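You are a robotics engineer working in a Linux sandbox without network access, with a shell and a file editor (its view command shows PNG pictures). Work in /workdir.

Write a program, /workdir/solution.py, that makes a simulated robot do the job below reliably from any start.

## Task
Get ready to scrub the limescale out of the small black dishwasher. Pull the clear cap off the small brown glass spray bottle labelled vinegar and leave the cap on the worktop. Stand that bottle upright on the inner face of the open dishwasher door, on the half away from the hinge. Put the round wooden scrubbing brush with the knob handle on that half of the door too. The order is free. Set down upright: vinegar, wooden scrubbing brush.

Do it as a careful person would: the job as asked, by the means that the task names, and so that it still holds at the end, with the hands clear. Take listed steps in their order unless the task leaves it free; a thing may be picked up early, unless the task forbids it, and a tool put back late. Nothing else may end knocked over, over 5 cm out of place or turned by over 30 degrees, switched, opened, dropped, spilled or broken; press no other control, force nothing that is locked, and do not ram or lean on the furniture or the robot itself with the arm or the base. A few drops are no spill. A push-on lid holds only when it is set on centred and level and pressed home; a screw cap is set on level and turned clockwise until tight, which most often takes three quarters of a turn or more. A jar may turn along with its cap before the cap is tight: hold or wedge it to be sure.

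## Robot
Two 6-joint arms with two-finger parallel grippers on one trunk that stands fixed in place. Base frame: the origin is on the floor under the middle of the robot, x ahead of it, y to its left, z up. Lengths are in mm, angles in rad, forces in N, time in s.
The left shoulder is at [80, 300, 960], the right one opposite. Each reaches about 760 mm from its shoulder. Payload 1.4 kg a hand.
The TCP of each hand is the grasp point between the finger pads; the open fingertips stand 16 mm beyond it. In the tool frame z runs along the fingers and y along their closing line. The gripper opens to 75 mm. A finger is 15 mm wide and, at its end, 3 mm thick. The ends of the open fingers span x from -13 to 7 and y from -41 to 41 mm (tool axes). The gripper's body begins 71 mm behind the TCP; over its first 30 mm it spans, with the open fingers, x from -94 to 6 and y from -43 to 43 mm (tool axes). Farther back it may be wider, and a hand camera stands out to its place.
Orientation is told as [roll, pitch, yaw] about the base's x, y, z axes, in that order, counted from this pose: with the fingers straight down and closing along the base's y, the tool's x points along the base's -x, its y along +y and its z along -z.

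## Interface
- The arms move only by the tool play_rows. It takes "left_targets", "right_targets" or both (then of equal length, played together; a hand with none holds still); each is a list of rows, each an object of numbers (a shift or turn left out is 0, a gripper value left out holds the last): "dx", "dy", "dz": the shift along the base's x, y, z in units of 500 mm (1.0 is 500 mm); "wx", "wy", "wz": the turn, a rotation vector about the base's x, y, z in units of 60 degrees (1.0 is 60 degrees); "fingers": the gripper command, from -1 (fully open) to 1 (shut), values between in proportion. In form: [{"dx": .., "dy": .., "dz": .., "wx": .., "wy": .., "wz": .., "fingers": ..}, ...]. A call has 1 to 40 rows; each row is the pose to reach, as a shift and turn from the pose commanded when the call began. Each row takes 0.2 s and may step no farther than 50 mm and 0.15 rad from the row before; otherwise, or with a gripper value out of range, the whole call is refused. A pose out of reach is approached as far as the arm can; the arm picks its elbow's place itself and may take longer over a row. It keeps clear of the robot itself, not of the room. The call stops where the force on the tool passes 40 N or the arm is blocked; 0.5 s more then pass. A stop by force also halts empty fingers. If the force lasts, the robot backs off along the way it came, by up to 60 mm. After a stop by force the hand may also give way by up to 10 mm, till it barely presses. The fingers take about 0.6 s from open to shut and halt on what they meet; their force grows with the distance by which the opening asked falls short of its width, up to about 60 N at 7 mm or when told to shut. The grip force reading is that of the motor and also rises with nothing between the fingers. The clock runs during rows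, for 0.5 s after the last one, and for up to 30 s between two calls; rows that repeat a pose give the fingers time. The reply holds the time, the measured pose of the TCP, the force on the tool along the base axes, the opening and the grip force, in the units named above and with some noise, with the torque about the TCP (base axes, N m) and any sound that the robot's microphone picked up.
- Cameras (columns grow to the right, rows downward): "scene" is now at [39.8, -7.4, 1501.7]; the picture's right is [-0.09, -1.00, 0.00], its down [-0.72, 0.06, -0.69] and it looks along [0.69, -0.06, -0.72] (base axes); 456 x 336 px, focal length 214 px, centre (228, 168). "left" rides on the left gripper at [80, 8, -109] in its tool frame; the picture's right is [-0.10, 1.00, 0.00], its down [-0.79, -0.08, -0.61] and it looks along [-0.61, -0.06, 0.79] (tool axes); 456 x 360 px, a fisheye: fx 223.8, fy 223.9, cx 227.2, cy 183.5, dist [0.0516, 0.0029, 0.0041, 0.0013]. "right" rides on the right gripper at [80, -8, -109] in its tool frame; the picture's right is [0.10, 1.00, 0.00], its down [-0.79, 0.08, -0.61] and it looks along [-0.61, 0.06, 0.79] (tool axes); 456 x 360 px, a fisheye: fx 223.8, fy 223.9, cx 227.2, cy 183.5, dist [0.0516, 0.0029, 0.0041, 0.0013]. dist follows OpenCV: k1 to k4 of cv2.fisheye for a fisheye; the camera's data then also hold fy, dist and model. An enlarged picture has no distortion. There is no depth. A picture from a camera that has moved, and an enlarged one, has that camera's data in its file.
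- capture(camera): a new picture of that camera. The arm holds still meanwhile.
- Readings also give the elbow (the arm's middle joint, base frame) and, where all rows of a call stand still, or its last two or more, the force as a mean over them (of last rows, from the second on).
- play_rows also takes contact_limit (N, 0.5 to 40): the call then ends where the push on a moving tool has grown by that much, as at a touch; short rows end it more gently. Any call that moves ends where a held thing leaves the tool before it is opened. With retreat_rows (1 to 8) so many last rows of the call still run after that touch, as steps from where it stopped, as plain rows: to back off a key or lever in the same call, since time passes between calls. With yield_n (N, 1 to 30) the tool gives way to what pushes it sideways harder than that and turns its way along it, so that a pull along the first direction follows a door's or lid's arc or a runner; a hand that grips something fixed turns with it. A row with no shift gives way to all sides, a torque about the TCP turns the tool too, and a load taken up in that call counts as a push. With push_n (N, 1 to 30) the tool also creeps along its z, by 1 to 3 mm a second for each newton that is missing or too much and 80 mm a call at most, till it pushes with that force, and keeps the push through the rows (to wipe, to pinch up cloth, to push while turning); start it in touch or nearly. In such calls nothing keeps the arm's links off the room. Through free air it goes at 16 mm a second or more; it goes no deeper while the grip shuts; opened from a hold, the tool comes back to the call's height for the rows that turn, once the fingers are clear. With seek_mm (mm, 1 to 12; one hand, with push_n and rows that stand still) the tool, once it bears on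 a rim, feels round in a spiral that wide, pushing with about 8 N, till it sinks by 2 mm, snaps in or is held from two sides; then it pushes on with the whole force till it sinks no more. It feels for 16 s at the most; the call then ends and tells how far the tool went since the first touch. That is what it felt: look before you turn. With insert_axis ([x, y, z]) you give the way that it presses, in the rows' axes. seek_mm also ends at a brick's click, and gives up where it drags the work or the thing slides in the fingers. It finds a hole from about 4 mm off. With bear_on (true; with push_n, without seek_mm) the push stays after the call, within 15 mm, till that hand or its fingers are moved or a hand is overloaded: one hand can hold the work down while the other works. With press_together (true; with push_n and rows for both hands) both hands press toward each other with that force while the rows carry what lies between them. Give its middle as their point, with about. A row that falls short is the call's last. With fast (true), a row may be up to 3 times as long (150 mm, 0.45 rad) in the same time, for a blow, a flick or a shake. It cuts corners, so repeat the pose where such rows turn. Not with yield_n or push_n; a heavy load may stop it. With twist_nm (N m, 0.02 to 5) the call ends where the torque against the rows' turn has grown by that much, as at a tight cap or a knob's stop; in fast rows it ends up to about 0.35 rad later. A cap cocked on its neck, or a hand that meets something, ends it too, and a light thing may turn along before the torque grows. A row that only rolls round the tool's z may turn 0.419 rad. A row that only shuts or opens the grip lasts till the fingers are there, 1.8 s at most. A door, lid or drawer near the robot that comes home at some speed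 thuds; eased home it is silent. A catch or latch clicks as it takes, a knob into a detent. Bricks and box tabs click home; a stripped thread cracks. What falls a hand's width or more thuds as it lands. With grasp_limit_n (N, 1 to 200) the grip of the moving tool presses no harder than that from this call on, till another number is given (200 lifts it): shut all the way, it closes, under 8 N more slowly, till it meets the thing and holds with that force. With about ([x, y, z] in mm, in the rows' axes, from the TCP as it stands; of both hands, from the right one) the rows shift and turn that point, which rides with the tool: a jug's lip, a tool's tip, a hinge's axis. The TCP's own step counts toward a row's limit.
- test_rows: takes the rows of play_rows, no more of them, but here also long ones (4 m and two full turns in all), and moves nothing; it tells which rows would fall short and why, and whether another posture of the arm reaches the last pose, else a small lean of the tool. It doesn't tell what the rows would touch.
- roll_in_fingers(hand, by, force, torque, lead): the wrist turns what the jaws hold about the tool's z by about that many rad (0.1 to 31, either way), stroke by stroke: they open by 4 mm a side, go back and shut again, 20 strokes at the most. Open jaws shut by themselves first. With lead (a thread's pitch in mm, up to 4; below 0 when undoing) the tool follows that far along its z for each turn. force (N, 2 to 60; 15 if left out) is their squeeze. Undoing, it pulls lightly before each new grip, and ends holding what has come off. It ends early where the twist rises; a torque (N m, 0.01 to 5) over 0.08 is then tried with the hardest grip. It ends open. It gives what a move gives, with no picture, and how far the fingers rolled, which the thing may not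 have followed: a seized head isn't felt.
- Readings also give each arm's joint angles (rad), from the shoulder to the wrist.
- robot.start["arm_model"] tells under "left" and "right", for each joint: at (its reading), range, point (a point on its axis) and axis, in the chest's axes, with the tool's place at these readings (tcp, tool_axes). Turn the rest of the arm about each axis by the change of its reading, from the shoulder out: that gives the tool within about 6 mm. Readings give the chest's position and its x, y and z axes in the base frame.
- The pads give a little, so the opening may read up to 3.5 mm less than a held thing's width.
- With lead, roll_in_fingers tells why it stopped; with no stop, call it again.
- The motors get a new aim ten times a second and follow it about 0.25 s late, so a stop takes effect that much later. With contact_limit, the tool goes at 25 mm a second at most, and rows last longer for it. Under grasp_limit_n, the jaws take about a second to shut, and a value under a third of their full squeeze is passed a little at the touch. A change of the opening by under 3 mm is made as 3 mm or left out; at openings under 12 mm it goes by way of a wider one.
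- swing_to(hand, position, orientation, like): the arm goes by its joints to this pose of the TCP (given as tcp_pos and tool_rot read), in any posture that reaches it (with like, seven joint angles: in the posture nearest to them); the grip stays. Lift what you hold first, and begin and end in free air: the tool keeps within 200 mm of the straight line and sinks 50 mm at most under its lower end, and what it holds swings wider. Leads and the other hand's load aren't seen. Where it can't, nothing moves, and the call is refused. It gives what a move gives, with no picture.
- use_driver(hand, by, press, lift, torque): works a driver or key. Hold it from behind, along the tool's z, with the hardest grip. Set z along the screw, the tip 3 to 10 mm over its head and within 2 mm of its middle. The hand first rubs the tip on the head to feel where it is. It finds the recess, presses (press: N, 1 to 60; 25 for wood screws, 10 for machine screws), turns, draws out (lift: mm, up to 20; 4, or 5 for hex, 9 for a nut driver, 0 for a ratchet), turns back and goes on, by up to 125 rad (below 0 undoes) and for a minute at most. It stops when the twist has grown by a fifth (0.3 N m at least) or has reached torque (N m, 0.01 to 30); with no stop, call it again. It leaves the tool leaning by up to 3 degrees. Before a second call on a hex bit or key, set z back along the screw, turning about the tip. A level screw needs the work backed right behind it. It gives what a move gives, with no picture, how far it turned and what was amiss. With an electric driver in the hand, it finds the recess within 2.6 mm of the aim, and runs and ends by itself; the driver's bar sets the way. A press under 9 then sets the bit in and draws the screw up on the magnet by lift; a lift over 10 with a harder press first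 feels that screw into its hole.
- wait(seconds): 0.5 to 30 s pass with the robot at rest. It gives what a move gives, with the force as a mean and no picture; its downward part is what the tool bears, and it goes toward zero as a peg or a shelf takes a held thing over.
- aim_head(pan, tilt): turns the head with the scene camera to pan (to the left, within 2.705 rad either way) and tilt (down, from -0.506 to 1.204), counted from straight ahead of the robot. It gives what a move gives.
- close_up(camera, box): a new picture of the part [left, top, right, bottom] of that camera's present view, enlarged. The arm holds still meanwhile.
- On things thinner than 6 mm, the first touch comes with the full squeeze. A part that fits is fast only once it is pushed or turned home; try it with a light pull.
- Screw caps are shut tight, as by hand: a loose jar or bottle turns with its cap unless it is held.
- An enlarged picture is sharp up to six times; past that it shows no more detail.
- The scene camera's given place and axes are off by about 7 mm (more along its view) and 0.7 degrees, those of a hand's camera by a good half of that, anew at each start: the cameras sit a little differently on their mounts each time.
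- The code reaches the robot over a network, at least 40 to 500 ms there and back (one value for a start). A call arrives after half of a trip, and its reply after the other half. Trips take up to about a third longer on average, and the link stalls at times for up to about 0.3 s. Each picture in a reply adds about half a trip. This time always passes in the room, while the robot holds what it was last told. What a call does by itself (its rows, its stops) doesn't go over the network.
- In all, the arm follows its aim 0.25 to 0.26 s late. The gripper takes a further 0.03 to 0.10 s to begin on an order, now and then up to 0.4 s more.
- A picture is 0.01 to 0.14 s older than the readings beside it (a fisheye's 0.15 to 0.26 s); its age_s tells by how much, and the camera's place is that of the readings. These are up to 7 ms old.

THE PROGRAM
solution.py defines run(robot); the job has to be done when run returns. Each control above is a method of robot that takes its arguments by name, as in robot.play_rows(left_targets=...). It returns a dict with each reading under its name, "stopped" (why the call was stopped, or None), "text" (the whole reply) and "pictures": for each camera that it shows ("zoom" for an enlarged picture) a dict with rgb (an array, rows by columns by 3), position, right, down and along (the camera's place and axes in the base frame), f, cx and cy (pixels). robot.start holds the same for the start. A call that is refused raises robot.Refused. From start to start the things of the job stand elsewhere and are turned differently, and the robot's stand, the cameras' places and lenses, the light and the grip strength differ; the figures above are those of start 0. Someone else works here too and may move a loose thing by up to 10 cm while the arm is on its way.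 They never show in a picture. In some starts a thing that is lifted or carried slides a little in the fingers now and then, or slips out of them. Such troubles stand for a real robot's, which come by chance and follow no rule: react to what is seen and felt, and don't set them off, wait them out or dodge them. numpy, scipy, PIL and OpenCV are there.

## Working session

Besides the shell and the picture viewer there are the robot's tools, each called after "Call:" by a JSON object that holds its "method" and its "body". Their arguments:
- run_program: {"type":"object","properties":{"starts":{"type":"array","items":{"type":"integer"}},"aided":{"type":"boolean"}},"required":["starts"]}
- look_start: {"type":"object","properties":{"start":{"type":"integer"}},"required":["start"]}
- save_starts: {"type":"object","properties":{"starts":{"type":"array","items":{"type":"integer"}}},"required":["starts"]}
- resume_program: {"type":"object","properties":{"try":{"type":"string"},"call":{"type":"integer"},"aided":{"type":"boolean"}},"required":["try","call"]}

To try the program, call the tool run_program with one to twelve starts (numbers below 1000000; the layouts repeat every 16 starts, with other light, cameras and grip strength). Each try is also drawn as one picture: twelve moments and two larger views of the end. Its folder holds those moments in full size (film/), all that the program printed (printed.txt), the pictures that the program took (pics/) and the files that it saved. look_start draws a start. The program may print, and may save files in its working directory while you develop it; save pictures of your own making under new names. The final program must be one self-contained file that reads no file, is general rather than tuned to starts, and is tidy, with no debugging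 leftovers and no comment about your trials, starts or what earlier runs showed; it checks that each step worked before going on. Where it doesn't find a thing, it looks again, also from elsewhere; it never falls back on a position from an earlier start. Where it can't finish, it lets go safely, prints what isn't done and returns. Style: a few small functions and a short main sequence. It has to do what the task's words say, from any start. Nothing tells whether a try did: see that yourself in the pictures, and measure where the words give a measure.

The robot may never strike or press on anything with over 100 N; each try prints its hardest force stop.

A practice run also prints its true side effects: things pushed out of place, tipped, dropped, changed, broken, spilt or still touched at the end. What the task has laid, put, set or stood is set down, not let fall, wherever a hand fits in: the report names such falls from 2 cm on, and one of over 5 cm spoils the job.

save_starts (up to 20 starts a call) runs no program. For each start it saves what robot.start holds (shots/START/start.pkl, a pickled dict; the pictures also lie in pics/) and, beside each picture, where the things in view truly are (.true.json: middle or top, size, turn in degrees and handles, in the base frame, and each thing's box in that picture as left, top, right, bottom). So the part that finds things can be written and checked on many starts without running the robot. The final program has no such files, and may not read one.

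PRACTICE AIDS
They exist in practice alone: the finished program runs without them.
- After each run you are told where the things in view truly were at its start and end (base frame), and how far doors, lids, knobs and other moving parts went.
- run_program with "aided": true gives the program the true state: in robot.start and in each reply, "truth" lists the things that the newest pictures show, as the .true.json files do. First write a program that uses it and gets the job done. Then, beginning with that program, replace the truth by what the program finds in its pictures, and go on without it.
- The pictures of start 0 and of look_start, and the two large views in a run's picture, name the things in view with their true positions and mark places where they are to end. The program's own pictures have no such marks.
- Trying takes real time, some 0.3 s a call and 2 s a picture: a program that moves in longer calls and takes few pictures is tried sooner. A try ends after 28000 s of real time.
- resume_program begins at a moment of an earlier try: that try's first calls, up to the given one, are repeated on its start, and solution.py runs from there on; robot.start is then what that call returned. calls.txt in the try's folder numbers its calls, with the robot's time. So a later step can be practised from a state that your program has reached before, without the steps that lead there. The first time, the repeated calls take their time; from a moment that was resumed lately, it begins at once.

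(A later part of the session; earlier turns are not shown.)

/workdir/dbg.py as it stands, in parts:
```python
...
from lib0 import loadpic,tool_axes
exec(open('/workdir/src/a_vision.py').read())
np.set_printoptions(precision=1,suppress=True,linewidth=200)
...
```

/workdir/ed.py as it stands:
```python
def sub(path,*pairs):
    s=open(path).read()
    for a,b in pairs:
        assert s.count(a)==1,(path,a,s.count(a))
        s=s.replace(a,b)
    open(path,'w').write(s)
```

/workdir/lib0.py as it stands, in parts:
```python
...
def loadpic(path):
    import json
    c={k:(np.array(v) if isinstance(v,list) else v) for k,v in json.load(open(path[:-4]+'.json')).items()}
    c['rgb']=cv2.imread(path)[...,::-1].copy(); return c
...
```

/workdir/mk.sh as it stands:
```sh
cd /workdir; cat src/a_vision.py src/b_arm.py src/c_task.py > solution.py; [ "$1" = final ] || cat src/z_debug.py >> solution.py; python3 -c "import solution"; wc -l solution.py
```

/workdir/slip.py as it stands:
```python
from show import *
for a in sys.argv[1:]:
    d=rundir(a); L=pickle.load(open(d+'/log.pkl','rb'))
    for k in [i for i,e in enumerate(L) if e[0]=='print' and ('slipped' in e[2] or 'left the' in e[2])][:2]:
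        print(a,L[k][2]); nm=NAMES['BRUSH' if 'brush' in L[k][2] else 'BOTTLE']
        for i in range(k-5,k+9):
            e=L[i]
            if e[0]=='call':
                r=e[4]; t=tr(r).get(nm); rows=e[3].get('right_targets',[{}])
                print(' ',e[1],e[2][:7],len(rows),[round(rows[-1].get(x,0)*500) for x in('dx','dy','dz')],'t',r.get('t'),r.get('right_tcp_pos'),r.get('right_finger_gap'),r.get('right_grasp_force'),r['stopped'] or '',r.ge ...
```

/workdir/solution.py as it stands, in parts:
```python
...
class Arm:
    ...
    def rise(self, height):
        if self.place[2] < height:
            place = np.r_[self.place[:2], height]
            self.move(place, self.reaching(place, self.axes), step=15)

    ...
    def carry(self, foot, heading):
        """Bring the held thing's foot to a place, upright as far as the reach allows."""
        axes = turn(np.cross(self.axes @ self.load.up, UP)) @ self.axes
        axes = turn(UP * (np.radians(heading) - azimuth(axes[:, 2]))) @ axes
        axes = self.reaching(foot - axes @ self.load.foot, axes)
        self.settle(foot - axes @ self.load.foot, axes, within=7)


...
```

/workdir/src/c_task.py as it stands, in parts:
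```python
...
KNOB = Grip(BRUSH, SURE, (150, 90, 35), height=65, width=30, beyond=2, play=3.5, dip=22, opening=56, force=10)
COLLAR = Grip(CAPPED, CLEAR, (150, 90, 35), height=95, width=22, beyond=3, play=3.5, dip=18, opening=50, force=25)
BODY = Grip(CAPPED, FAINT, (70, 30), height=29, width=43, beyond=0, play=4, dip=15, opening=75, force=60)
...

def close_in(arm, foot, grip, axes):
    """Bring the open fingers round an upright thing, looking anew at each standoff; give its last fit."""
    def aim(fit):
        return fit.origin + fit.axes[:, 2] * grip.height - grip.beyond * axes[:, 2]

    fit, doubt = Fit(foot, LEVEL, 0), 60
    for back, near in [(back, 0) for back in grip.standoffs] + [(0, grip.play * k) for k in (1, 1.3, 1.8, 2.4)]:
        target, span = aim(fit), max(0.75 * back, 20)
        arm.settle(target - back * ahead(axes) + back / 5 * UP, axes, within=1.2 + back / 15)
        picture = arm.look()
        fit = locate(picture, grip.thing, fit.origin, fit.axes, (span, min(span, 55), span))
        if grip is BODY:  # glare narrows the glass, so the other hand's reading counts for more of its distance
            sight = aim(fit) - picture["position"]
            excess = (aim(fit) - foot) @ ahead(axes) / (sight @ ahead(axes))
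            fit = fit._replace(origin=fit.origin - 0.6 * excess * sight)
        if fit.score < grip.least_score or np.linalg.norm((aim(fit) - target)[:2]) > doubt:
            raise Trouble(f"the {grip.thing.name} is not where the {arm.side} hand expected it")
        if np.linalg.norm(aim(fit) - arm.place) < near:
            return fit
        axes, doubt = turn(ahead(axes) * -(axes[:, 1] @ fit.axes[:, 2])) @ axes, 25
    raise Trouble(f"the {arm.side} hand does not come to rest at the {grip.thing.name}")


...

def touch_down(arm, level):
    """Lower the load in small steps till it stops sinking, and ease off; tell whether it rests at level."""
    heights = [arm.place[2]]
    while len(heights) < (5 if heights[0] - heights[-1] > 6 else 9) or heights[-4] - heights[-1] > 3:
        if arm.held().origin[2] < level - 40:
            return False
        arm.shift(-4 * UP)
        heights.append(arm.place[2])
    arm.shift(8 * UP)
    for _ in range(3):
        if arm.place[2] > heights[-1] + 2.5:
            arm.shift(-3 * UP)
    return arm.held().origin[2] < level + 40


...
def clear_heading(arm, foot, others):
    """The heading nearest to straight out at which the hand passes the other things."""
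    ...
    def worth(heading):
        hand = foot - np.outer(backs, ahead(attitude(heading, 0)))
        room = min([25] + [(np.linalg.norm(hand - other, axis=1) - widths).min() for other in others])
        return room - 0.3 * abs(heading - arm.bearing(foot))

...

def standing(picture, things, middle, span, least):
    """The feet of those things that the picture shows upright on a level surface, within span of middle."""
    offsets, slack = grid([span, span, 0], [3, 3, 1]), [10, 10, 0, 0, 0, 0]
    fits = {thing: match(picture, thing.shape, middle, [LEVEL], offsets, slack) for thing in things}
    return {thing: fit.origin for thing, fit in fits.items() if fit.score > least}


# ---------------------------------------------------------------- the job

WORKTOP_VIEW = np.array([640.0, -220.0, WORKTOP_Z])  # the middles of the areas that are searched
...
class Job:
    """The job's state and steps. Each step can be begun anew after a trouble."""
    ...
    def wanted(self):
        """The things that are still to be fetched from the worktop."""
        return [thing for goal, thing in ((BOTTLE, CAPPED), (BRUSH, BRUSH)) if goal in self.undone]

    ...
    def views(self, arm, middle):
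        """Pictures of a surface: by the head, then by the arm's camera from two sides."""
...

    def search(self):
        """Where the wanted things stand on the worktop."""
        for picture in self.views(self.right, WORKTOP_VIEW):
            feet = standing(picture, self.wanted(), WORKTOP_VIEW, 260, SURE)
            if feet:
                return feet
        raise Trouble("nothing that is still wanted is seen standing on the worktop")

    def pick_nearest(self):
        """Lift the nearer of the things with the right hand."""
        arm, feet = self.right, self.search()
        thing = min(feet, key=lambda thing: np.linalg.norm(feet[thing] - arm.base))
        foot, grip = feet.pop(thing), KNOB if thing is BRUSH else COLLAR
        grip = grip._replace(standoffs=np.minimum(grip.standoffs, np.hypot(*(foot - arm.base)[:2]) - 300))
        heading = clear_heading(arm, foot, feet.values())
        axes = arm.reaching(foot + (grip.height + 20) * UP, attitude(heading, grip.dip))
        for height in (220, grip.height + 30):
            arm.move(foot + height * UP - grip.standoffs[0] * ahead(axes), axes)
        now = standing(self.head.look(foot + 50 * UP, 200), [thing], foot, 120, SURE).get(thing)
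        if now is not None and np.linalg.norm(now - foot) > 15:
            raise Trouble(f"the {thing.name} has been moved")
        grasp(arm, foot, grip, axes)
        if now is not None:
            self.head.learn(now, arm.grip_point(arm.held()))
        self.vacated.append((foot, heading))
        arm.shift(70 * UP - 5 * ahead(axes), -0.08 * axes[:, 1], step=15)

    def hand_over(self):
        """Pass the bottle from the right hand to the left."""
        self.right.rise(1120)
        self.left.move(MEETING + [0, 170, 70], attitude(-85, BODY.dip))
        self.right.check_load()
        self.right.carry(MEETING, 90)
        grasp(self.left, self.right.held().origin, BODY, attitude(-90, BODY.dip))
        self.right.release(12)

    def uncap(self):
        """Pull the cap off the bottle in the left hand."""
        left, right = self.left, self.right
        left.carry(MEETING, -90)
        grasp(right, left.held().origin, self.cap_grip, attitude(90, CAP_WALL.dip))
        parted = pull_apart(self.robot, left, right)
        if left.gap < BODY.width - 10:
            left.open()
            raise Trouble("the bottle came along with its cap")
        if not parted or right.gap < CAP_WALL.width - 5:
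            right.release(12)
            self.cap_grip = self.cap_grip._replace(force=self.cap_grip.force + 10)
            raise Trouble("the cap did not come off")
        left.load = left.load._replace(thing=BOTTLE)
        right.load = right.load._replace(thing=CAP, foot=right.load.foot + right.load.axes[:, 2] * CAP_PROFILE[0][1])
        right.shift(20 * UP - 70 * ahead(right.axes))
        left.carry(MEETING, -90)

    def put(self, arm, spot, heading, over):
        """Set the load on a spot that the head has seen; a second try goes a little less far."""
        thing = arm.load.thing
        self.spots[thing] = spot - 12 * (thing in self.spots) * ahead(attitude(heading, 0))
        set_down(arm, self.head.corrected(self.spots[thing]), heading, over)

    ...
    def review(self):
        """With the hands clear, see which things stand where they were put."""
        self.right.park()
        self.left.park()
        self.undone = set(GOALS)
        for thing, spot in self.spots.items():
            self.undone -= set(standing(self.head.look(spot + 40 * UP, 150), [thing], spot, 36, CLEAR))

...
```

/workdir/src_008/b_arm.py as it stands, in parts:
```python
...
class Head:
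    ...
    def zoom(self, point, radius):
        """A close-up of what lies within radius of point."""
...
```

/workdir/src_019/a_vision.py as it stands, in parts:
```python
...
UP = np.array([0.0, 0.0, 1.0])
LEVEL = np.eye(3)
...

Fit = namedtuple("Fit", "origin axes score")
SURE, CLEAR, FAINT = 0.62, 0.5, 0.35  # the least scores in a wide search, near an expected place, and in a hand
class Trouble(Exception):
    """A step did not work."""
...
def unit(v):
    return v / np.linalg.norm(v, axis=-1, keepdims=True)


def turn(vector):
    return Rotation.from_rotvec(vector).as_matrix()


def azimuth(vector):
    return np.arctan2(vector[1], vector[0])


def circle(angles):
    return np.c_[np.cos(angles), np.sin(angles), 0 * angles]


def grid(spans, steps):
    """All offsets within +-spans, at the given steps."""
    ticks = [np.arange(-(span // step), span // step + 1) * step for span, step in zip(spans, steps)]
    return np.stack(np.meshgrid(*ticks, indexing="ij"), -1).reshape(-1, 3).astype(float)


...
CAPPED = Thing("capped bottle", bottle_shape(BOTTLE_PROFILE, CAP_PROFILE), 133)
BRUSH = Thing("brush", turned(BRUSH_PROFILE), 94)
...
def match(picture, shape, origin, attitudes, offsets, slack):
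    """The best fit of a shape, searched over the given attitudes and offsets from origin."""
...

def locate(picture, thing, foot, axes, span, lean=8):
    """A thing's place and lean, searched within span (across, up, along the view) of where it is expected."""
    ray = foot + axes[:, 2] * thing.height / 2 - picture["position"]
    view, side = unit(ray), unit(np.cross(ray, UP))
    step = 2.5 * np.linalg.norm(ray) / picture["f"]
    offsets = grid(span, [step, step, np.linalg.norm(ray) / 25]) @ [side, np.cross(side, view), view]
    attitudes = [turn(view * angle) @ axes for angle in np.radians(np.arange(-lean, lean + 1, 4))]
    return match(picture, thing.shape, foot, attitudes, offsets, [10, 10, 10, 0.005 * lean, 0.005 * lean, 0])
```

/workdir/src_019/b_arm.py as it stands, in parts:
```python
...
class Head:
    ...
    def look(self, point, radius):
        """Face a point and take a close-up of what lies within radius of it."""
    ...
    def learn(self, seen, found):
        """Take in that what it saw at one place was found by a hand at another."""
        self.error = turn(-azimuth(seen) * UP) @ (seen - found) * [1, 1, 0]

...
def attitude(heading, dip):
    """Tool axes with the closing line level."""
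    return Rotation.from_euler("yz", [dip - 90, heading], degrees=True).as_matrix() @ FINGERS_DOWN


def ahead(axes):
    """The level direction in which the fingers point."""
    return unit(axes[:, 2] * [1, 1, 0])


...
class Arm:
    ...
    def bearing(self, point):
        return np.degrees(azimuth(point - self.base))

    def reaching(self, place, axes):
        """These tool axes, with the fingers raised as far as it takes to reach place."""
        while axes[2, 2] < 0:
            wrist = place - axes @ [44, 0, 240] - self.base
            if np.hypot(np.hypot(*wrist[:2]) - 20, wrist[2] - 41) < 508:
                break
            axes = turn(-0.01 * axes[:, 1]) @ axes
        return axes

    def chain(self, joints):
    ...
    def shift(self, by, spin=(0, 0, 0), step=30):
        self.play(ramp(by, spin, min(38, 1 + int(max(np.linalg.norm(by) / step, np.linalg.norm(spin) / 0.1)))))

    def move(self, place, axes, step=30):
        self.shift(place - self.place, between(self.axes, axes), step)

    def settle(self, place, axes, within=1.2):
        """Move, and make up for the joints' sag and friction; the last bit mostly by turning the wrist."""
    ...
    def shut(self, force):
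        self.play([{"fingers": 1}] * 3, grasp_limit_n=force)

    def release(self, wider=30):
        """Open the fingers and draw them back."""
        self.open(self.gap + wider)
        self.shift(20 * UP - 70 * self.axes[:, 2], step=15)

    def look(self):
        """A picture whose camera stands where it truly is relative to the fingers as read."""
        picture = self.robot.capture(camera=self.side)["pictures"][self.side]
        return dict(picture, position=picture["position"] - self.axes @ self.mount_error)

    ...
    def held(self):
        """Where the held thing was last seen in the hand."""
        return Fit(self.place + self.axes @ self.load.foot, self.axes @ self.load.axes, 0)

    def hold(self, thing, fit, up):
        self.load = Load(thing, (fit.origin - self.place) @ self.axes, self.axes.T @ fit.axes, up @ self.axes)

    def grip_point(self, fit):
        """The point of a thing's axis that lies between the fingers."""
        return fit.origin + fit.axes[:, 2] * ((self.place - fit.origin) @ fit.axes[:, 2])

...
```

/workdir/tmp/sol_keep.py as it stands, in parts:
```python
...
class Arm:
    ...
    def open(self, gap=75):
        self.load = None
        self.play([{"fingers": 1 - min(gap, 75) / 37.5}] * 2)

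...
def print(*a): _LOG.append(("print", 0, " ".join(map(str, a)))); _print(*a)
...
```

View /workdir/runs/020_start1614/film.png

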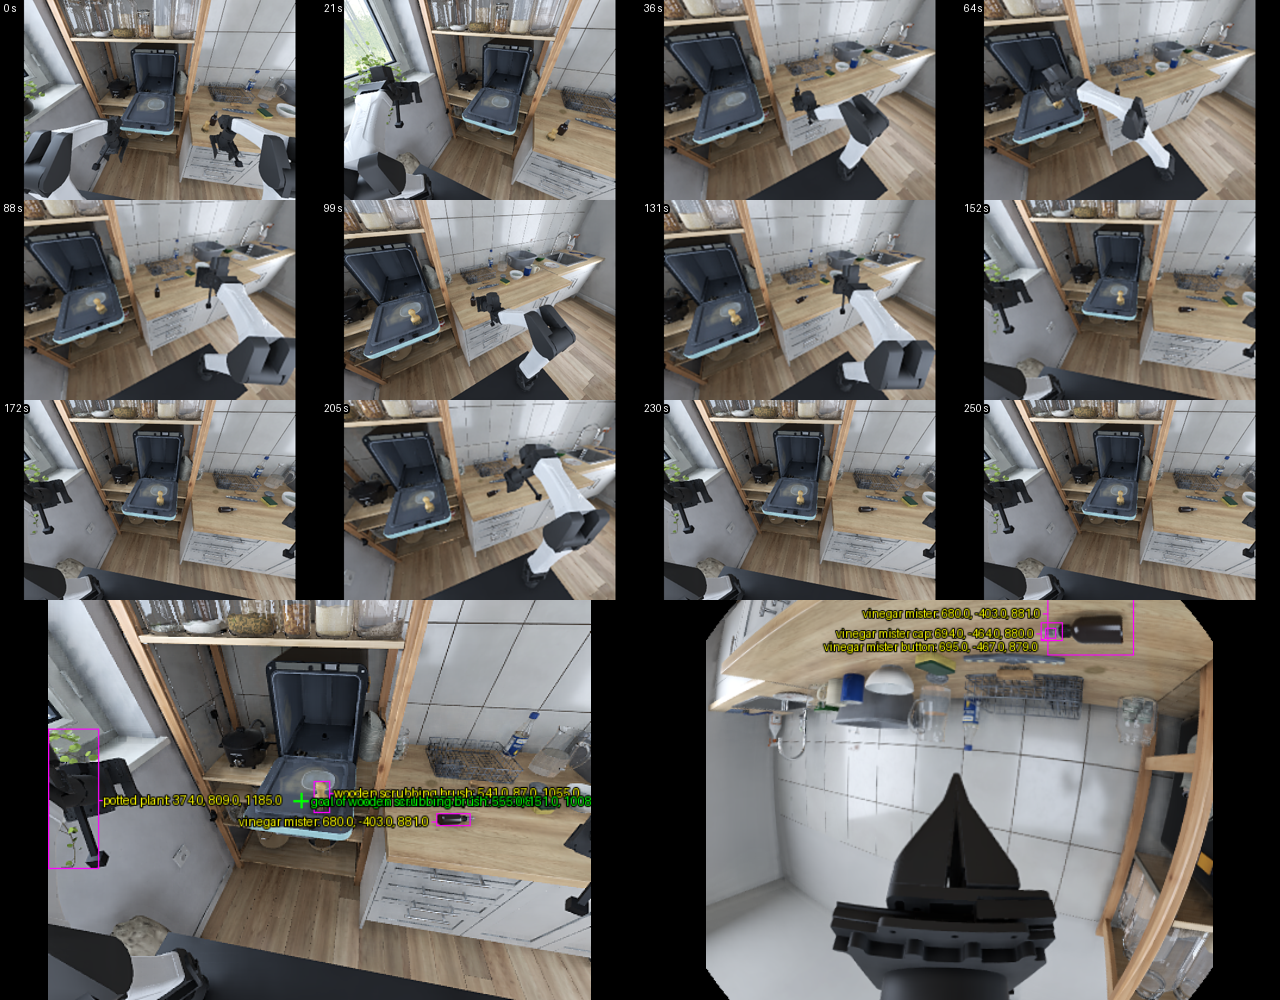

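```bash
cd /workdir && python3 slip.py 016_start32 016_start35 2>&1 | sed 's/the commanded pose is now the measured one//' | cut -c1-210; sed -n 70,92p runs/020_start1614/calls.txt | tr '\n' ';'; python3 - <<'E'
import json
for s in range(16):
    T={t['name']:t for t in json.load(open(f'/workdir/shots/{s}/pics/000_scene.true.json'))['things']}
    g=lambda n:[int(v) for v in (T[n].get('centre') or T[n]['top'])[:2]] if n in T else None
    print(s,'door',g('open dishwasher door'),'brush',g('wooden scrubbing brush'),'bottle',g('vinegar mister'),'drawer',T.get('top kitchen unit drawer',{}).get('handles'),'sprayarm',g('spray arm'))
E
```

```text
016_start32 Trouble: the brush slipped out of the right hand
  34 play_ro 6 [-5, -1, 70] t 52.5 [592.5, -203.4, 975.0] 29.2 35.3   ([593.0, -201.0, 960.0], 2)
  35 play_ro 13 [0, 0, 172] t 55.9 [593.3, -203.4, 1159.5] 29.2 35.0   ([592.0, -202.0, 1146.0], 1)
  36 capture 1 [0, 0, 0] t None None None None   ([592.0, -202.0, 1146.0], 1)
  37 play_ro 24 [-56, 334, -16] t 58.7 [580.1, -126.3, 1156.6] 0.7 0.1 stopped in row 6 (right hand): the held thing left the tool;  thud, thud ([293.0, -180.0, 195.0], 73)
  38 play_ro 15 [-180, -354, -27] t 62.5 [401.6, -482.1, 1134.8] 0.0 29.5  thud ([176.0, -283.0, 20.0], 98)
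  39 aim_hea 1 [0, 0, 0] t 64.2 [401.5, -482.1, 1134.7] 0.0 29.4   ([360.0, -163.0, 20.0], 98)
  40 capture 1 [0, 0, 0] t None None None None   ([390.0, -175.0, 20.0], 98)
  41 close_u 1 [0, 0, 0] t None None None None   ([421.0, -197.0, 20.0], 98)
  42 aim_hea 1 [0, 0, 0] t 66.9 [401.4, -482.2, 1134.5] 0.0 29.0   ([463.0, -262.0, 20.0], 98)
  43 capture 1 [0, 0, 0] t None None None None   ([463.0, -262.0, 20.0], 98)
  44 close_u 1 [0, 0, 0] t None None None None   ([463.0, -262.0, 20.0], 98)
016_start35 Trouble: the capped bottle slipped out of the right hand
  69 play_ro 2 [0, 2, -1] t 120.9 [649.8, -325.7, 974.5] 49.1 0.1   ([657.0, -323.0, 915.0], 0)
  70 capture 1 [0, 0, 0] t None None None None   ([657.0, -323.0, 915.0], 0)
  71 play_ro 3 [0, 0, 0] t 123.7 [649.7, -324.9, 974.1] 21.6 53.1   ([657.0, -324.0, 916.0], 1)
  72 play_ro 6 [-5, 0, 70] t 126.0 [642.3, -324.9, 1025.3] 0.0 35.9 stopped in row 6 (right hand): the held thing left the tool;   ([646.0, -325.0, 915.0], 0)
  73 play_ro 6 [0, 0, 75] t 128.2 [644.1, -325.3, 1089.8] 0.0 36.1   ([646.0, -325.0, 915.0], 0)
  74 play_ro 11 [-244, -155, 40] t 131.3 [401.9, -481.8, 1142.5] 0.0 36.2   ([646.0, -325.0, 915.0], 0)
  75 aim_hea 1 [0, 0, 0] t 133.2 [401.9, -481.8, 1142.5] 0.0 36.2   ([646.0, -325.0, 915.0], 0)
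  76 capture 1 [0, 0, 0] t None None None None   ([646.0, -325.0, 915.0], 0)
  77 close_u 1 [0, 0, 0] t None None None None   ([646.0, -325.0, 915.0], 0)
  78 aim_hea 1 [0, 0, 0] t 136.4 [401.8, -481.7, 1142.3] 0.0 35.6   ([646.0, -325.0, 915.0], 0)
  79 capture 1 [0, 0, 0] t None None None None   ([646.0, -325.0, 915.0], 0)
70 101.7 s play_rows;71 101.9 s capture;72 108.1 s play_rows;73 108.3 s capture;74 112.9 s play_rows;75 113.1 s capture;76 115.3 s play_rows;77 116.4 s play_rows;78 117.6 s play_rows;79 117.8 s capture;80 119.6 s play_rows;81 119.8 s capture;82 123.2 s play_rows;83 125.1 s play_rows;84 128.0 s play_rows;85 131.1 s play_rows;86 132.8 s aim_head;87 132.9 s capture;88 133.3 s close_up;89 135.1 s aim_head;90 135.3 s capture;91 135.6 s close_up;92 139.2 s play_rows;0 door [555, 201] brush [600, -200] bottle [757, -175] drawer None sprayarm None
1 door [555, 251] brush [600, -150] bottle [651, -243] drawer None sprayarm None
2 door [555, 201] brush [600, -200] bottle [681, -214] drawer None sprayarm None
3 door [605, 151] brush [650, -250] bottle [657, -323] drawer None sprayarm None
4 door [555, 201] brush [600, -200] bottle [742, -309] drawer None sprayarm None
5 door [555, 201] brush [600, -200] bottle [654, -128] drawer None sprayarm None
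6 door [555, 201] brush [600, -200] bottle [664, -227] drawer None sprayarm None
7 door [505, 201] brush [550, -200] bottle [626, -129] drawer [[443.0, -375.0, 751.0]] sprayarm None
8 door [455, 301] brush [500, -100] bottle [618, -141] drawer [[393.0, -275.0, 751.0]] sprayarm [745, -420]
9 door [555, 251] brush [600, -150] bottle [630, -84] drawer None sprayarm None
10 door [455, 301] brush [500, -100] bottle [756, -61] drawer [[393.0, -275.0, 751.0]] sprayarm [745, -420]
11 door [455, 301] brush [500, -100] bottle [549, -177] drawer [[393.0, -275.0, 751.0]] sprayarm [745, -420]
12 door [555, 201] brush [600, -200] bottle [758, -261] drawer None sprayarm None
13 door [505, 201] brush [550, -200] bottle [567, -274] drawer [[443.0, -375.0, 751.0]] sprayarm None
14 door [555, 151] brush [600, -250] bottle [669, -316] drawer None sprayarm None
15 door [555, 251] brush [600, -150] bottle [620, -229] drawer None sprayarm None
```

```bash
cd /workdir && cp -r src src_024 && python3 - <<'E'
from ed import sub
sub('src/a_vision.py',
('''Fit = namedtuple("Fit", "origin axes score")''','''Fit = namedtuple("Fit", "origin axes score", defaults=(LEVEL, 0))'''),
('''[10, 10, 10, 0.005 * lean, 0.005 * lean, 0])''','''[10, 10, 10, 0.04, 0.04, 0.04])


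def standing(picture, thing, middle, span):
    """The best fit of a thing upright on a level surface, within span of middle."""
    return match(picture, thing.shape, middle, [LEVEL], grid([span, span, 0], [3, 3, 1]), [10, 10, 0, 0, 0, 0])


def lying(picture, thing, middle, span):
    """The best fit of a thing on its side on a level surface, within span of middle."""
    attitudes = turn(1.64 * circle(np.radians(np.arange(0, 360, 10))))
    return match(picture, thing.shape, middle + 24 * UP, attitudes, grid([span, span, 0], [4, 4, 1]),
                 [10, 10, 1, 0.05, 0.05, 0.1])'''),
('''def locate(picture, thing, foot, axes, span, lean=8):''','''def locate(picture, thing, foot, axes, span):'''),
('''np.radians(np.arange(-lean, lean + 1, 4))''','''np.radians([-8, -4, 0, 4, 8])'''))
sub('src/b_arm.py',
('''    def reaching(self, place, axes):
        """These tool axes, with the fingers raised as far as it takes to reach place."""
        while axes[2, 2] < 0:
            wrist = place - axes @ [44, 0, 240] - self.base
            if np.hypot(np.hypot(*wrist[:2]) - 20, wrist[2] - 41) < 508:
                break
            axes = turn(-0.01 * axes[:, 1]) @ axes
        return axes
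''','''    def reaches(self, place, axes):
        wrist = place - axes @ [44, 0, 240] - self.base
        return np.hypot(np.hypot(*wrist[:2]) - 20, wrist[2] - 41) < 508

    def reaching(self, place, axes):
        """These tool axes, with the fingers raised as far as it takes to reach place."""
        while axes[2, 2] < 0 and not self.reaches(place, axes):
            axes = turn(-0.01 * axes[:, 1]) @ axes
        return axes

    def from_above(self, place, heading, dips):
        """The steepest tool axes that reach place and close across the heading."""
        options = [turn(roll * direction(heading)) @ attitude(heading, dip)
                   for dip in dips for roll in np.linspace(-0.75, 0.75, 31)]
        options = [axes for axes in options if axes[2, 2] < -0.55 and self.reaches(place, axes)]
        if not options:
            raise Trouble(f"the {self.side} hand cannot get above what lies there")
        return min(options, key=lambda axes: axes[2, 2])
'''),
('''def ahead(axes):''','''def direction(heading):
    return circle(np.radians([heading]))[0]


def ahead(axes):'''),
('''self.axes @ self.load.axes, 0)''','''self.axes @ self.load.axes)'''))
s=open('src/c_task.py').read()
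a=s.index('def close_in'); b=s.index('def touch_down')
s=s[:a]+'''def close_in(arm, expected, grip, axes):
    """Bring the open fingers round a thing, looking anew at each standoff; give its last fit."""
    def aim(fit):
        return fit.origin + fit.axes[:, 2] * grip.height - grip.beyond * axes[:, 2]

    fit, doubt = expected, 60
    for back, near in [(back, 0) for back in grip.standoffs] + [(0, grip.play * k) for k in (1, 1.3, 1.8, 2.4)]:
        target, span = aim(fit), max(0.75 * back, 20)
        arm.settle(target - back * axes[:, 2], axes, within=1.2 + back / 15)
        picture = arm.look()
        fit = locate(picture, grip.thing, fit.origin, fit.axes, (span, min(span, 55), span))
        if grip is BODY:  # glare narrows the glass, so the other hand's reading tells more of its distance
            sight = aim(fit) - picture["position"]
            excess = (aim(fit) - aim(expected)) @ ahead(axes) / (sight @ ahead(axes))
            fit = fit._replace(origin=fit.origin - 0.6 * excess * sight)
        if fit.score < grip.least_score or np.linalg.norm((aim(fit) - target)[:2]) > doubt:
            raise Trouble(f"the {grip.thing.name} is not where the {arm.side} hand expected it")
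        if np.linalg.norm(aim(fit) - arm.place) < near:
            return fit
        skew = np.cross(fit.axes[:, 2], axes[:, 1]) * (fit.axes[:, 2] @ axes[:, 1])
        axes, doubt = turn(skew) @ axes, 25
    raise Trouble(f"the {arm.side} hand does not come to rest at the {grip.thing.name}")


def grasp(arm, expected, grip, axes):
    """Take hold of a thing, or else draw the hand back."""
    try:
        arm.open(grip.opening)
        fit = close_in(arm, expected, grip, axes)
        arm.hold(grip.thing, fit, unit(expected.axes[:, 2] + fit.axes[:, 2]))
        arm.shut(grip.force)
        if abs(arm.gap - grip.width) > 4:
            raise Trouble(f"the {arm.side} hand has a bad hold of the {grip.thing.name}")
    except Trouble:
        arm.release(12)
        raise


'''+s[b:]
a=s.index('def standing'); b=s.index('# ---------------------------------------------------------------- the job')
s=s[:a]+'''def pick_lying(arm, fit, grip):
    """Stand a fallen thing up in the hand. One that does not lie crosswise is only laid so."""
    place = fit.origin + fit.axes[:, 2] * grip.height + 15 * UP
    out = arm.bearing(place)
    lie = (np.degrees(azimuth(fit.axes[:, 2])) - out + 180) % 360 - 180
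    crosswise, reverse = 70 < abs(lie) < 125, 180 * (abs(lie) >= 125)
    axes = arm.from_above(place, out + lie + reverse, [90 + grip.dip] if crosswise else range(45, 91, 3))
    for height in (120, 0):
        arm.move(place - 90 * axes[:, 2] + height * (UP - direction(out) / 2), axes)
    grasp(arm, fit, grip._replace(standoffs=(100, 40), beyond=8, opening=grip.width + 18, force=45), axes)
    arm.shift(60 * UP - 30 * direction(out), step=15)
    if crosswise:
        arm.move(arm.place + 100 * UP, attitude(out, grip.dip))
    else:
        dip = np.degrees(np.arccos(abs(arm.load.up[2])))
        arm.move(arm.place, arm.from_above(arm.place, out + 98 * np.sign(lie) + reverse, [dip]))
        touch_down(arm, fit.origin[2])
        arm.release(14)


'''+s[b:]
a=s.index('    def search'); b=s.index('    def hand_over')
s=s[:a]+'''    def search(self):
        """The fits of the wanted things that stand or lie on the worktop."""
        for picture in self.views(self.right, WORKTOP_VIEW):
            fits = {}
            for thing in self.wanted():
                for find in (standing, lying):
                    fit = find(picture, thing, WORKTOP_VIEW, 260)
                    if fit.score > SURE:
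                        fits[thing] = fit
                        break
            if fits:
                return fits
        raise Trouble("nothing that is still wanted is seen on the worktop")

    def pick_nearest(self):
        """Lift the nearer of the things with the right hand."""
        fits = self.search()
        thing = min(fits, key=lambda thing: np.linalg.norm(fits[thing].origin - self.right.base))
        fit, grip = fits.pop(thing), KNOB if thing is BRUSH else COLLAR
        if fit.axes[2, 2] < 0.5:
            pick_lying(self.right, fit, grip)
        else:
            self.pick_standing(fit.origin, grip, [other.origin for other in fits.values()])

    def pick_standing(self, foot, grip, others):
        """Reach past the other things, make sure that this one is still there, and lift it."""
        arm = self.right
        grip = grip._replace(standoffs=np.minimum(grip.standoffs, np.hypot(*(foot - arm.base)[:2]) - 300))
        heading = clear_heading(arm, foot, others)
        axes = arm.reaching(foot + (grip.height + 20) * UP, attitude(heading, grip.dip))
        for height in (180, grip.height):
            arm.move(foot + height * UP - grip.standoffs[0] * axes[:, 2], axes)
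        now = standing(self.head.look(foot + 50 * UP, 200), grip.thing, foot, 120)
        if now.score > SURE and np.linalg.norm(now.origin - foot) > 15:
            raise Trouble(f"the {grip.thing.name} has been moved")
        grasp(arm, Fit(foot), grip, axes)
        if now.score > SURE:
            self.head.learn(now.origin, arm.grip_point(arm.held()))
        self.vacated.append((foot, heading))
        arm.shift(70 * UP - 5 * ahead(axes), -0.08 * axes[:, 1], step=15)

'''+s[b:]
open('src/c_task.py','w').write(s)
sub('src/c_task.py',
('''ahead(attitude(heading, 0)))
        room''','''direction(heading))
        room'''),
('''* ahead(attitude(heading, 0))''','''* direction(heading)'''),
('''grasp(self.left, self.right.held().origin, BODY''','''grasp(self.left, Fit(self.right.held().origin), BODY'''),
('''grasp(right, left.held().origin, self''','''grasp(right, Fit(left.held().origin), self'''),
('''            self.undone -= set(standing(self.head.look(spot + 40 * UP, 150), [thing], spot, 36, CLEAR))''','''            if standing(self.head.look(spot + 40 * UP, 150), thing, spot, 36).score > CLEAR:
                self.undone.remove(thing)'''))
E
cat > tmp/q.py <<'E'
import sys; sys.path.insert(0,'.')
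from dbg import *
W=np.array([640.,-220,860]); ims=[]
def go(f,things):
    c=loadpic(f); o=[]
    for t in things:
        t0=time.time(); fit=lying(c,t,W,260); o+=[t.name[:5],fit.origin.round(),round(np.degrees(azimuth(fit.axes[:,2]))),round(fit.score,2),round(time.time()-t0)]
    print(f[9:],*o); return c
fs=sorted(glob.glob('runs/020_start1614/pics/*zoom.png'))
go(fs[-2],[CAPPED,BRUSH])
for f in sorted(glob.glob('runs/020_start1614/pics/*right.png'))[-2:]: go(f,[CAPPED,BRUSH])
for d in sorted(glob.glob('runs/019_*'))[::2]: go(sorted(glob.glob(d+'/pics/*zoom.png'))[4],[CAPPED,BRUSH])
E
python3 tmp/q.py
```

```text
start1614/pics/176_zoom.png cappe [ 665. -354.  880.] -78 0.69 5 brush [ 651. -336.  882.] -64 0.55 2
start1614/pics/178_right.png cappe [ 639. -330.  888.] -69 0.7 9 brush [ 646. -311.  878.] -76 0.65 4
start1614/pics/181_right.png cappe [ 687. -332.  879.] -79 0.78 9 brush [ 704. -149.  882.] 67 0.48 3
start1600/pics/070_zoom.png cappe [ 772. -175.  885.] -11 0.48 5 brush [ 817. -179.  880.] 177 0.55 2
start1602/pics/046_zoom.png cappe [ 679. -220.  885.] -16 0.46 5 brush [ 600. -147.  883.] -12 0.69 2
start1604/pics/074_zoom.png cappe [ 736. -100.  880.] 84 0.44 5 brush [ 705. -293.  889.] -31 0.51 2
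start1606/pics/047_zoom.png cappe [ 675. -232.  886.] -18 0.52 5 brush [ 607. -147.  882.] -13 0.7 2
start1608/pics/070_zoom.png cappe [ 584. -145.  878.] -11 0.71 5 brush [ 561. -133.  886.] -10 0.46 2
```

```bash
cd /workdir && python3 - <<'E'
from ed import sub
sub('src/c_task.py',
('''            fits = {}
            for thing in self.wanted():
                for find in (standing, lying):
                    fit = find(picture, thing, WORKTOP_VIEW, 260)
                    if fit.score > SURE:
                        fits[thing] = fit
                        break
''','''            fits = {}
            for thing in self.wanted():
                upright, fallen = (find(picture, thing, WORKTOP_VIEW, 260) for find in (standing, lying))
                if max(upright.score, fallen.score) > SURE:
                    fits[thing] = fallen if fallen.score > upright.score else upright
'''))
E
cat mk.sh; cat > tip_tail.py <<'E'

# TIP HARNESS
_pick, _done, _rng = Job.pick_standing, set(), np.random.default_rng()
def _tip(self, foot, grip, others):
    _pick(self, foot, grip, others)
    if grip.thing in _done: return
    _done.add(grip.thing); arm = self.right; a = _rng.uniform(0, 360)
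    print("TIP", grip.thing.name, round(a))
    want = np.array([self.door.origin[0] + (70 if grip.thing is BRUSH else 90), -400 if others else -260, 900.0])
    arm.rise(1140 if others else 1030)
    arm.carry(want + (160 if others else 40) * UP, 0); arm.carry(want, 0)
    spin = np.cross(UP, direction(a)) * 0.6
    if spin[1] > 0: arm.shift(-30 * UP - [spin[1] * 60, 0, 0], spin)
    else: arm.shift(-25 * UP - [spin[1] * 120, 0, 0], spin)
    arm.open(); arm.shift(120 * UP - [30, 0, 0]); self.robot.wait(seconds=4)
Job.pick_standing = _tip
E
sh mk.sh; cat tip_tail.py >> solution.py
```

```text
cd /workdir; cat src/a_vision.py src/b_arm.py src/c_task.py > solution.py; [ "$1" = final ] || cat src/z_debug.py >> solution.py; python3 -c "import solution"; wc -l solution.py
776 solution.py
```

Call:
{"method": "run_program", "body": {"starts": [7,8,5], "aided": true}}

```text
start 7: the program ran to its end; ended at 439 s after 310 calls; force stops 1, the hardest at 43 N; side effects: none; picture: runs/025_start7/film.png
truly, at the start (base frame, mm): vinegar mister middle [626.0, -129.0, 915.0], turned 115.0 degrees; open dishwasher door top [505.0, 201.0, 1008.0], turned 0.0 degrees; wooden scrubbing brush middle [550.0, -200.0, 907.0], turned 0.0 degrees; vinegar mister cap middle [626.0, -129.0, 978.0], turned 115.0 degrees; vinegar mister button middle [626.0, -129.0, 981.0], slid to -0.0 (shut 0.0, open 4.0); dishwasher door middle [581.0, 200.0, 987.0], turned to 89.0 degrees (shut 0.0, open 89.0); herbs jar clip middle [762.0, 416.0, 787.0], turned to -0.0 degrees (shut 0.0, open 80.0); turmeric jar clip middle [766.0, 493.0, 787.0], turned to -0.0 degrees (shut 0.0, open 80.0); chilli jar clip middle [769.0, 303.0, 787.0], turned to -0.0 degrees (shut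 0.0, open 80.0); top kitchen unit drawer middle [773.0, -375.0, 733.0], slid to 0.0 (shut 0.0, open 655.0); herbs jar lid middle [800.0, 429.0, 809.0], turned to -0.0 degrees (shut 0.0, open 150.0); chilli jar lid middle [800.0, 329.0, 809.0], turned to -0.0 degrees (shut 0.0, open 150.0); herbs jar middle [796.0, 428.0, 766.0], turned -70.0 degrees; turmeric jar lid middle [801.0, 513.0, 809.0], turned to -0.0 degrees (shut 0.0, open 150.0); chilli jar middle [796.0, 327.0, 766.0], turned -50.0 degrees; pepper jar clip middle [768.0, 209.0, 787.0], turned to -0.0 degrees (shut 0.0, open 80.0)
truly, at the end (base frame, mm): vinegar mister middle [494.0, 262.0, 1063.0], turned -47.0 degrees; open dishwasher door top [505.0, 201.0, 1008.0], turned 0.0 degrees; wooden scrubbing brush middle [490.0, 148.0, 1055.0], turned 34.0 degrees; vinegar mister button middle [496.0, 262.0, 1129.0], slid to -0.0 (shut 0.0, open 4.0); potted plant middle [324.0, 859.0, 1185.0], turned 0.0 degrees; vinegar mister cap middle [564.0, -198.0, 874.0], turned 144.0 degrees; dishwasher door middle [581.0, 201.0, 987.0], turned to 89.0 degrees (shut 0.0, open 89.0)
truly, parts that move: vinegar mister button slides from 0 (shut) to 4 (open) mm: -0 at the start, -0 to -0 on the way, -0 at the end; dishwasher door turns from 0 (shut) to 89 (open) degrees: 89 at the start, 89 to 89 on the way, 89 at the end; herbs jar clip turns from 0 (shut) to 80 (open) degrees: -0 at the start, -0 to -0 on the way, -0 at the end; turmeric jar clip turns from 0 (shut) to 80 (open) degrees: -0 at the start, -0 to -0 on the way, -0 at the end; chilli jar clip turns from 0 (shut) to 80 (open) degrees: -0 at the start, -0 to -0 on the way, -0 at the end; top kitchen unit drawer slides from 0 (shut) to 655 (open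) mm: 0 at the start, 0 to 0 on the way, 0 at the end; herbs jar lid turns from 0 (shut) to 150 (open) degrees: -0 at the start, -0 to -0 on the way, -0 at the end; chilli jar lid turns from 0 (shut) to 150 (open) degrees: -0 at the start, -0 to -0 on the way, -0 at the end
TIP brush 163
Trouble: the right arm stopped in row 6 (right hand): the force on the tool passed its limit at 43 N (the readings are from after the stop); the commanded pose is now the measured one
TIP capped bottle 311

start 8: the program ran to its end; ended at 337 s after 227 calls; force stops 1, the hardest at 44 N; side effects: none; picture: runs/025_start8/film.png
truly, at the start (base frame, mm): vinegar mister middle [618.0, -141.0, 915.0], turned -117.0 degrees; open dishwasher door top [455.0, 301.0, 1008.0], turned 0.0 degrees; wooden scrubbing brush middle [500.0, -100.0, 907.0], turned 0.0 degrees; vinegar mister cap middle [618.0, -141.0, 978.0], turned -117.0 degrees; vinegar mister button middle [618.0, -141.0, 981.0], slid to -0.0 (shut 0.0, open 4.0); dishwasher door middle [531.0, 300.0, 987.0], turned to 89.0 degrees (shut 0.0, open 89.0); top kitchen unit drawer middle [723.0, -275.0, 733.0], slid to 0.0 (shut 0.0, open 655.0); spray arm middle [745.0, -420.0, 868.0], turned 84.0 degrees; second kitchen unit drawer middle [723.0, -275.0, 600.0], slid to 0.0 (shut 0.0, open 655.0); nail brush middle [815.0, -430.0, 877.0], turned 88.0 degrees
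truly, at the end (base frame, mm): vinegar mister middle [447.0, 363.0, 1063.0], turned 47.0 degrees; open dishwasher door top [455.0, 301.0, 1008.0], turned 0.0 degrees; wooden scrubbing brush middle [445.0, 242.0, 1055.0], turned 37.0 degrees; vinegar mister button middle [448.0, 363.0, 1129.0], slid to -0.0 (shut 0.0, open 4.0); dishwasher door middle [531.0, 301.0, 987.0], turned to 89.0 degrees (shut 0.0, open 89.0); spray arm middle [745.0, -420.0, 868.0], turned 84.0 degrees; sponge middle [730.0, -620.0, 876.0]
truly, parts that move: vinegar mister button slides from 0 (shut) to 4 (open) mm: -0 at the start, -0 to -0 on the way, -0 at the end; dishwasher door turns from 0 (shut) to 89 (open) degrees: 89 at the start, 89 to 89 on the way, 89 at the end; top kitchen unit drawer slides from 0 (shut) to 655 (open) mm: 0 at the start, 0 to 0 on the way, 0 at the end; second kitchen unit drawer slides from 0 (shut) to 655 (open) mm: 0 at the start, 0 to 0 on the way, 0 at the end; start key slides from 0 (shut) to 2 (open) mm: -0 at the start, -0 to -0 on the way, -0 at the end; power key slides from 0 (shut) to 2 (open) mm: -0 at the start, -0 to -0 on the way, -0 at the end; sign slider slides from 0 (shut) to 58 (open) mm: 0 at the start, 0 to 0 on the way, 0 at the end; tub light button slides from 0 (shut) to 2 (open) mm: -0 at the start, -0 to -0 on the way, -0 at the end
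TIP brush 285
TIP capped bottle 222
Trouble: the right arm stopped in row 7 (right hand): the force on the tool passed its limit at 44 N (the readings are from after the stop); the commanded pose is now the measured one

start 5: the program ran to its end; ended at 616 s after 318 calls; force stops 1, the hardest at 40 N; side effects: pot brush tipped; picture: runs/025_start5/film.png
truly, at the start (base frame, mm): vinegar mister middle [654.0, -128.0, 915.0], turned -27.0 degrees; open dishwasher door top [555.0, 201.0, 1008.0], turned 0.0 degrees; wooden scrubbing brush middle [600.0, -200.0, 907.0], turned 0.0 degrees; vinegar mister cap middle [654.0, -128.0, 978.0], turned -27.0 degrees; vinegar mister button middle [654.0, -128.0, 981.0], slid to -0.0 (shut 0.0, open 4.0); dishwasher door middle [631.0, 200.0, 987.0], turned to 89.0 degrees (shut 0.0, open 89.0)
truly, at the end (base frame, mm): vinegar mister middle [544.0, 256.0, 1064.0], turned 135.0 degrees; open dishwasher door top [555.0, 201.0, 1008.0], turned 0.0 degrees; wooden scrubbing brush middle [635.0, -428.0, 880.0], turned 55.0 degrees; vinegar mister button middle [545.0, 256.0, 1129.0], slid to -0.0 (shut 0.0, open 4.0); potted plant middle [374.0, 859.0, 1185.0], turned 0.0 degrees; vinegar mister cap middle [605.0, -200.0, 874.0], turned -25.0 degrees
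truly, parts that move: vinegar mister button slides from 0 (shut) to 4 (open) mm: -0 at the start, -0 to -0 on the way, -0 at the end; dishwasher door turns from 0 (shut) to 89 (open) degrees: 89 at the start, 89 to 89 on the way, 89 at the end; start key slides from 0 (shut) to 2 (open) mm: -0 at the start, -0 to -0 on the way, -0 at the end; power key slides from 0 (shut) to 2 (open) mm: -0 at the start, -0 to -0 on the way, -0 at the end; top kitchen unit drawer slides from 0 (shut) to 655 (open) mm: 0 at the start, 0 to 0 on the way, 0 at the end; second kitchen unit drawer slides from 0 (shut) to 655 (open) mm: 0 at the start, 0 to 0 on the way, 0 at the end; water tank slides from 0 (shut) to 200 (open) mm: 0 at the start, 0 to 0 on the way, 0 at the end; pepper jar clip turns from 0 (shut) to 80 (open) degrees: -0 at the start, -0 to -0 on the way, -0 at the end
TIP brush 314
TIP capped bottle 169
Trouble: the right arm stopped in row 7 (right hand): the force on the tool passed its limit at 40 N (the readings are from after the stop); the commanded pose is now the measured one
Trouble: the brush is not where the right hand expected it
Trouble: the brush is not where the right hand expected it
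Trouble: the brush is not where the right hand expected it
Trouble: the brush is not where the right hand expected it
Trouble: the brush is not where the right hand expected it
Trouble: the brush is not where the right hand expected it
Not done: the scrubbing brush upright on the outer half of the door
```

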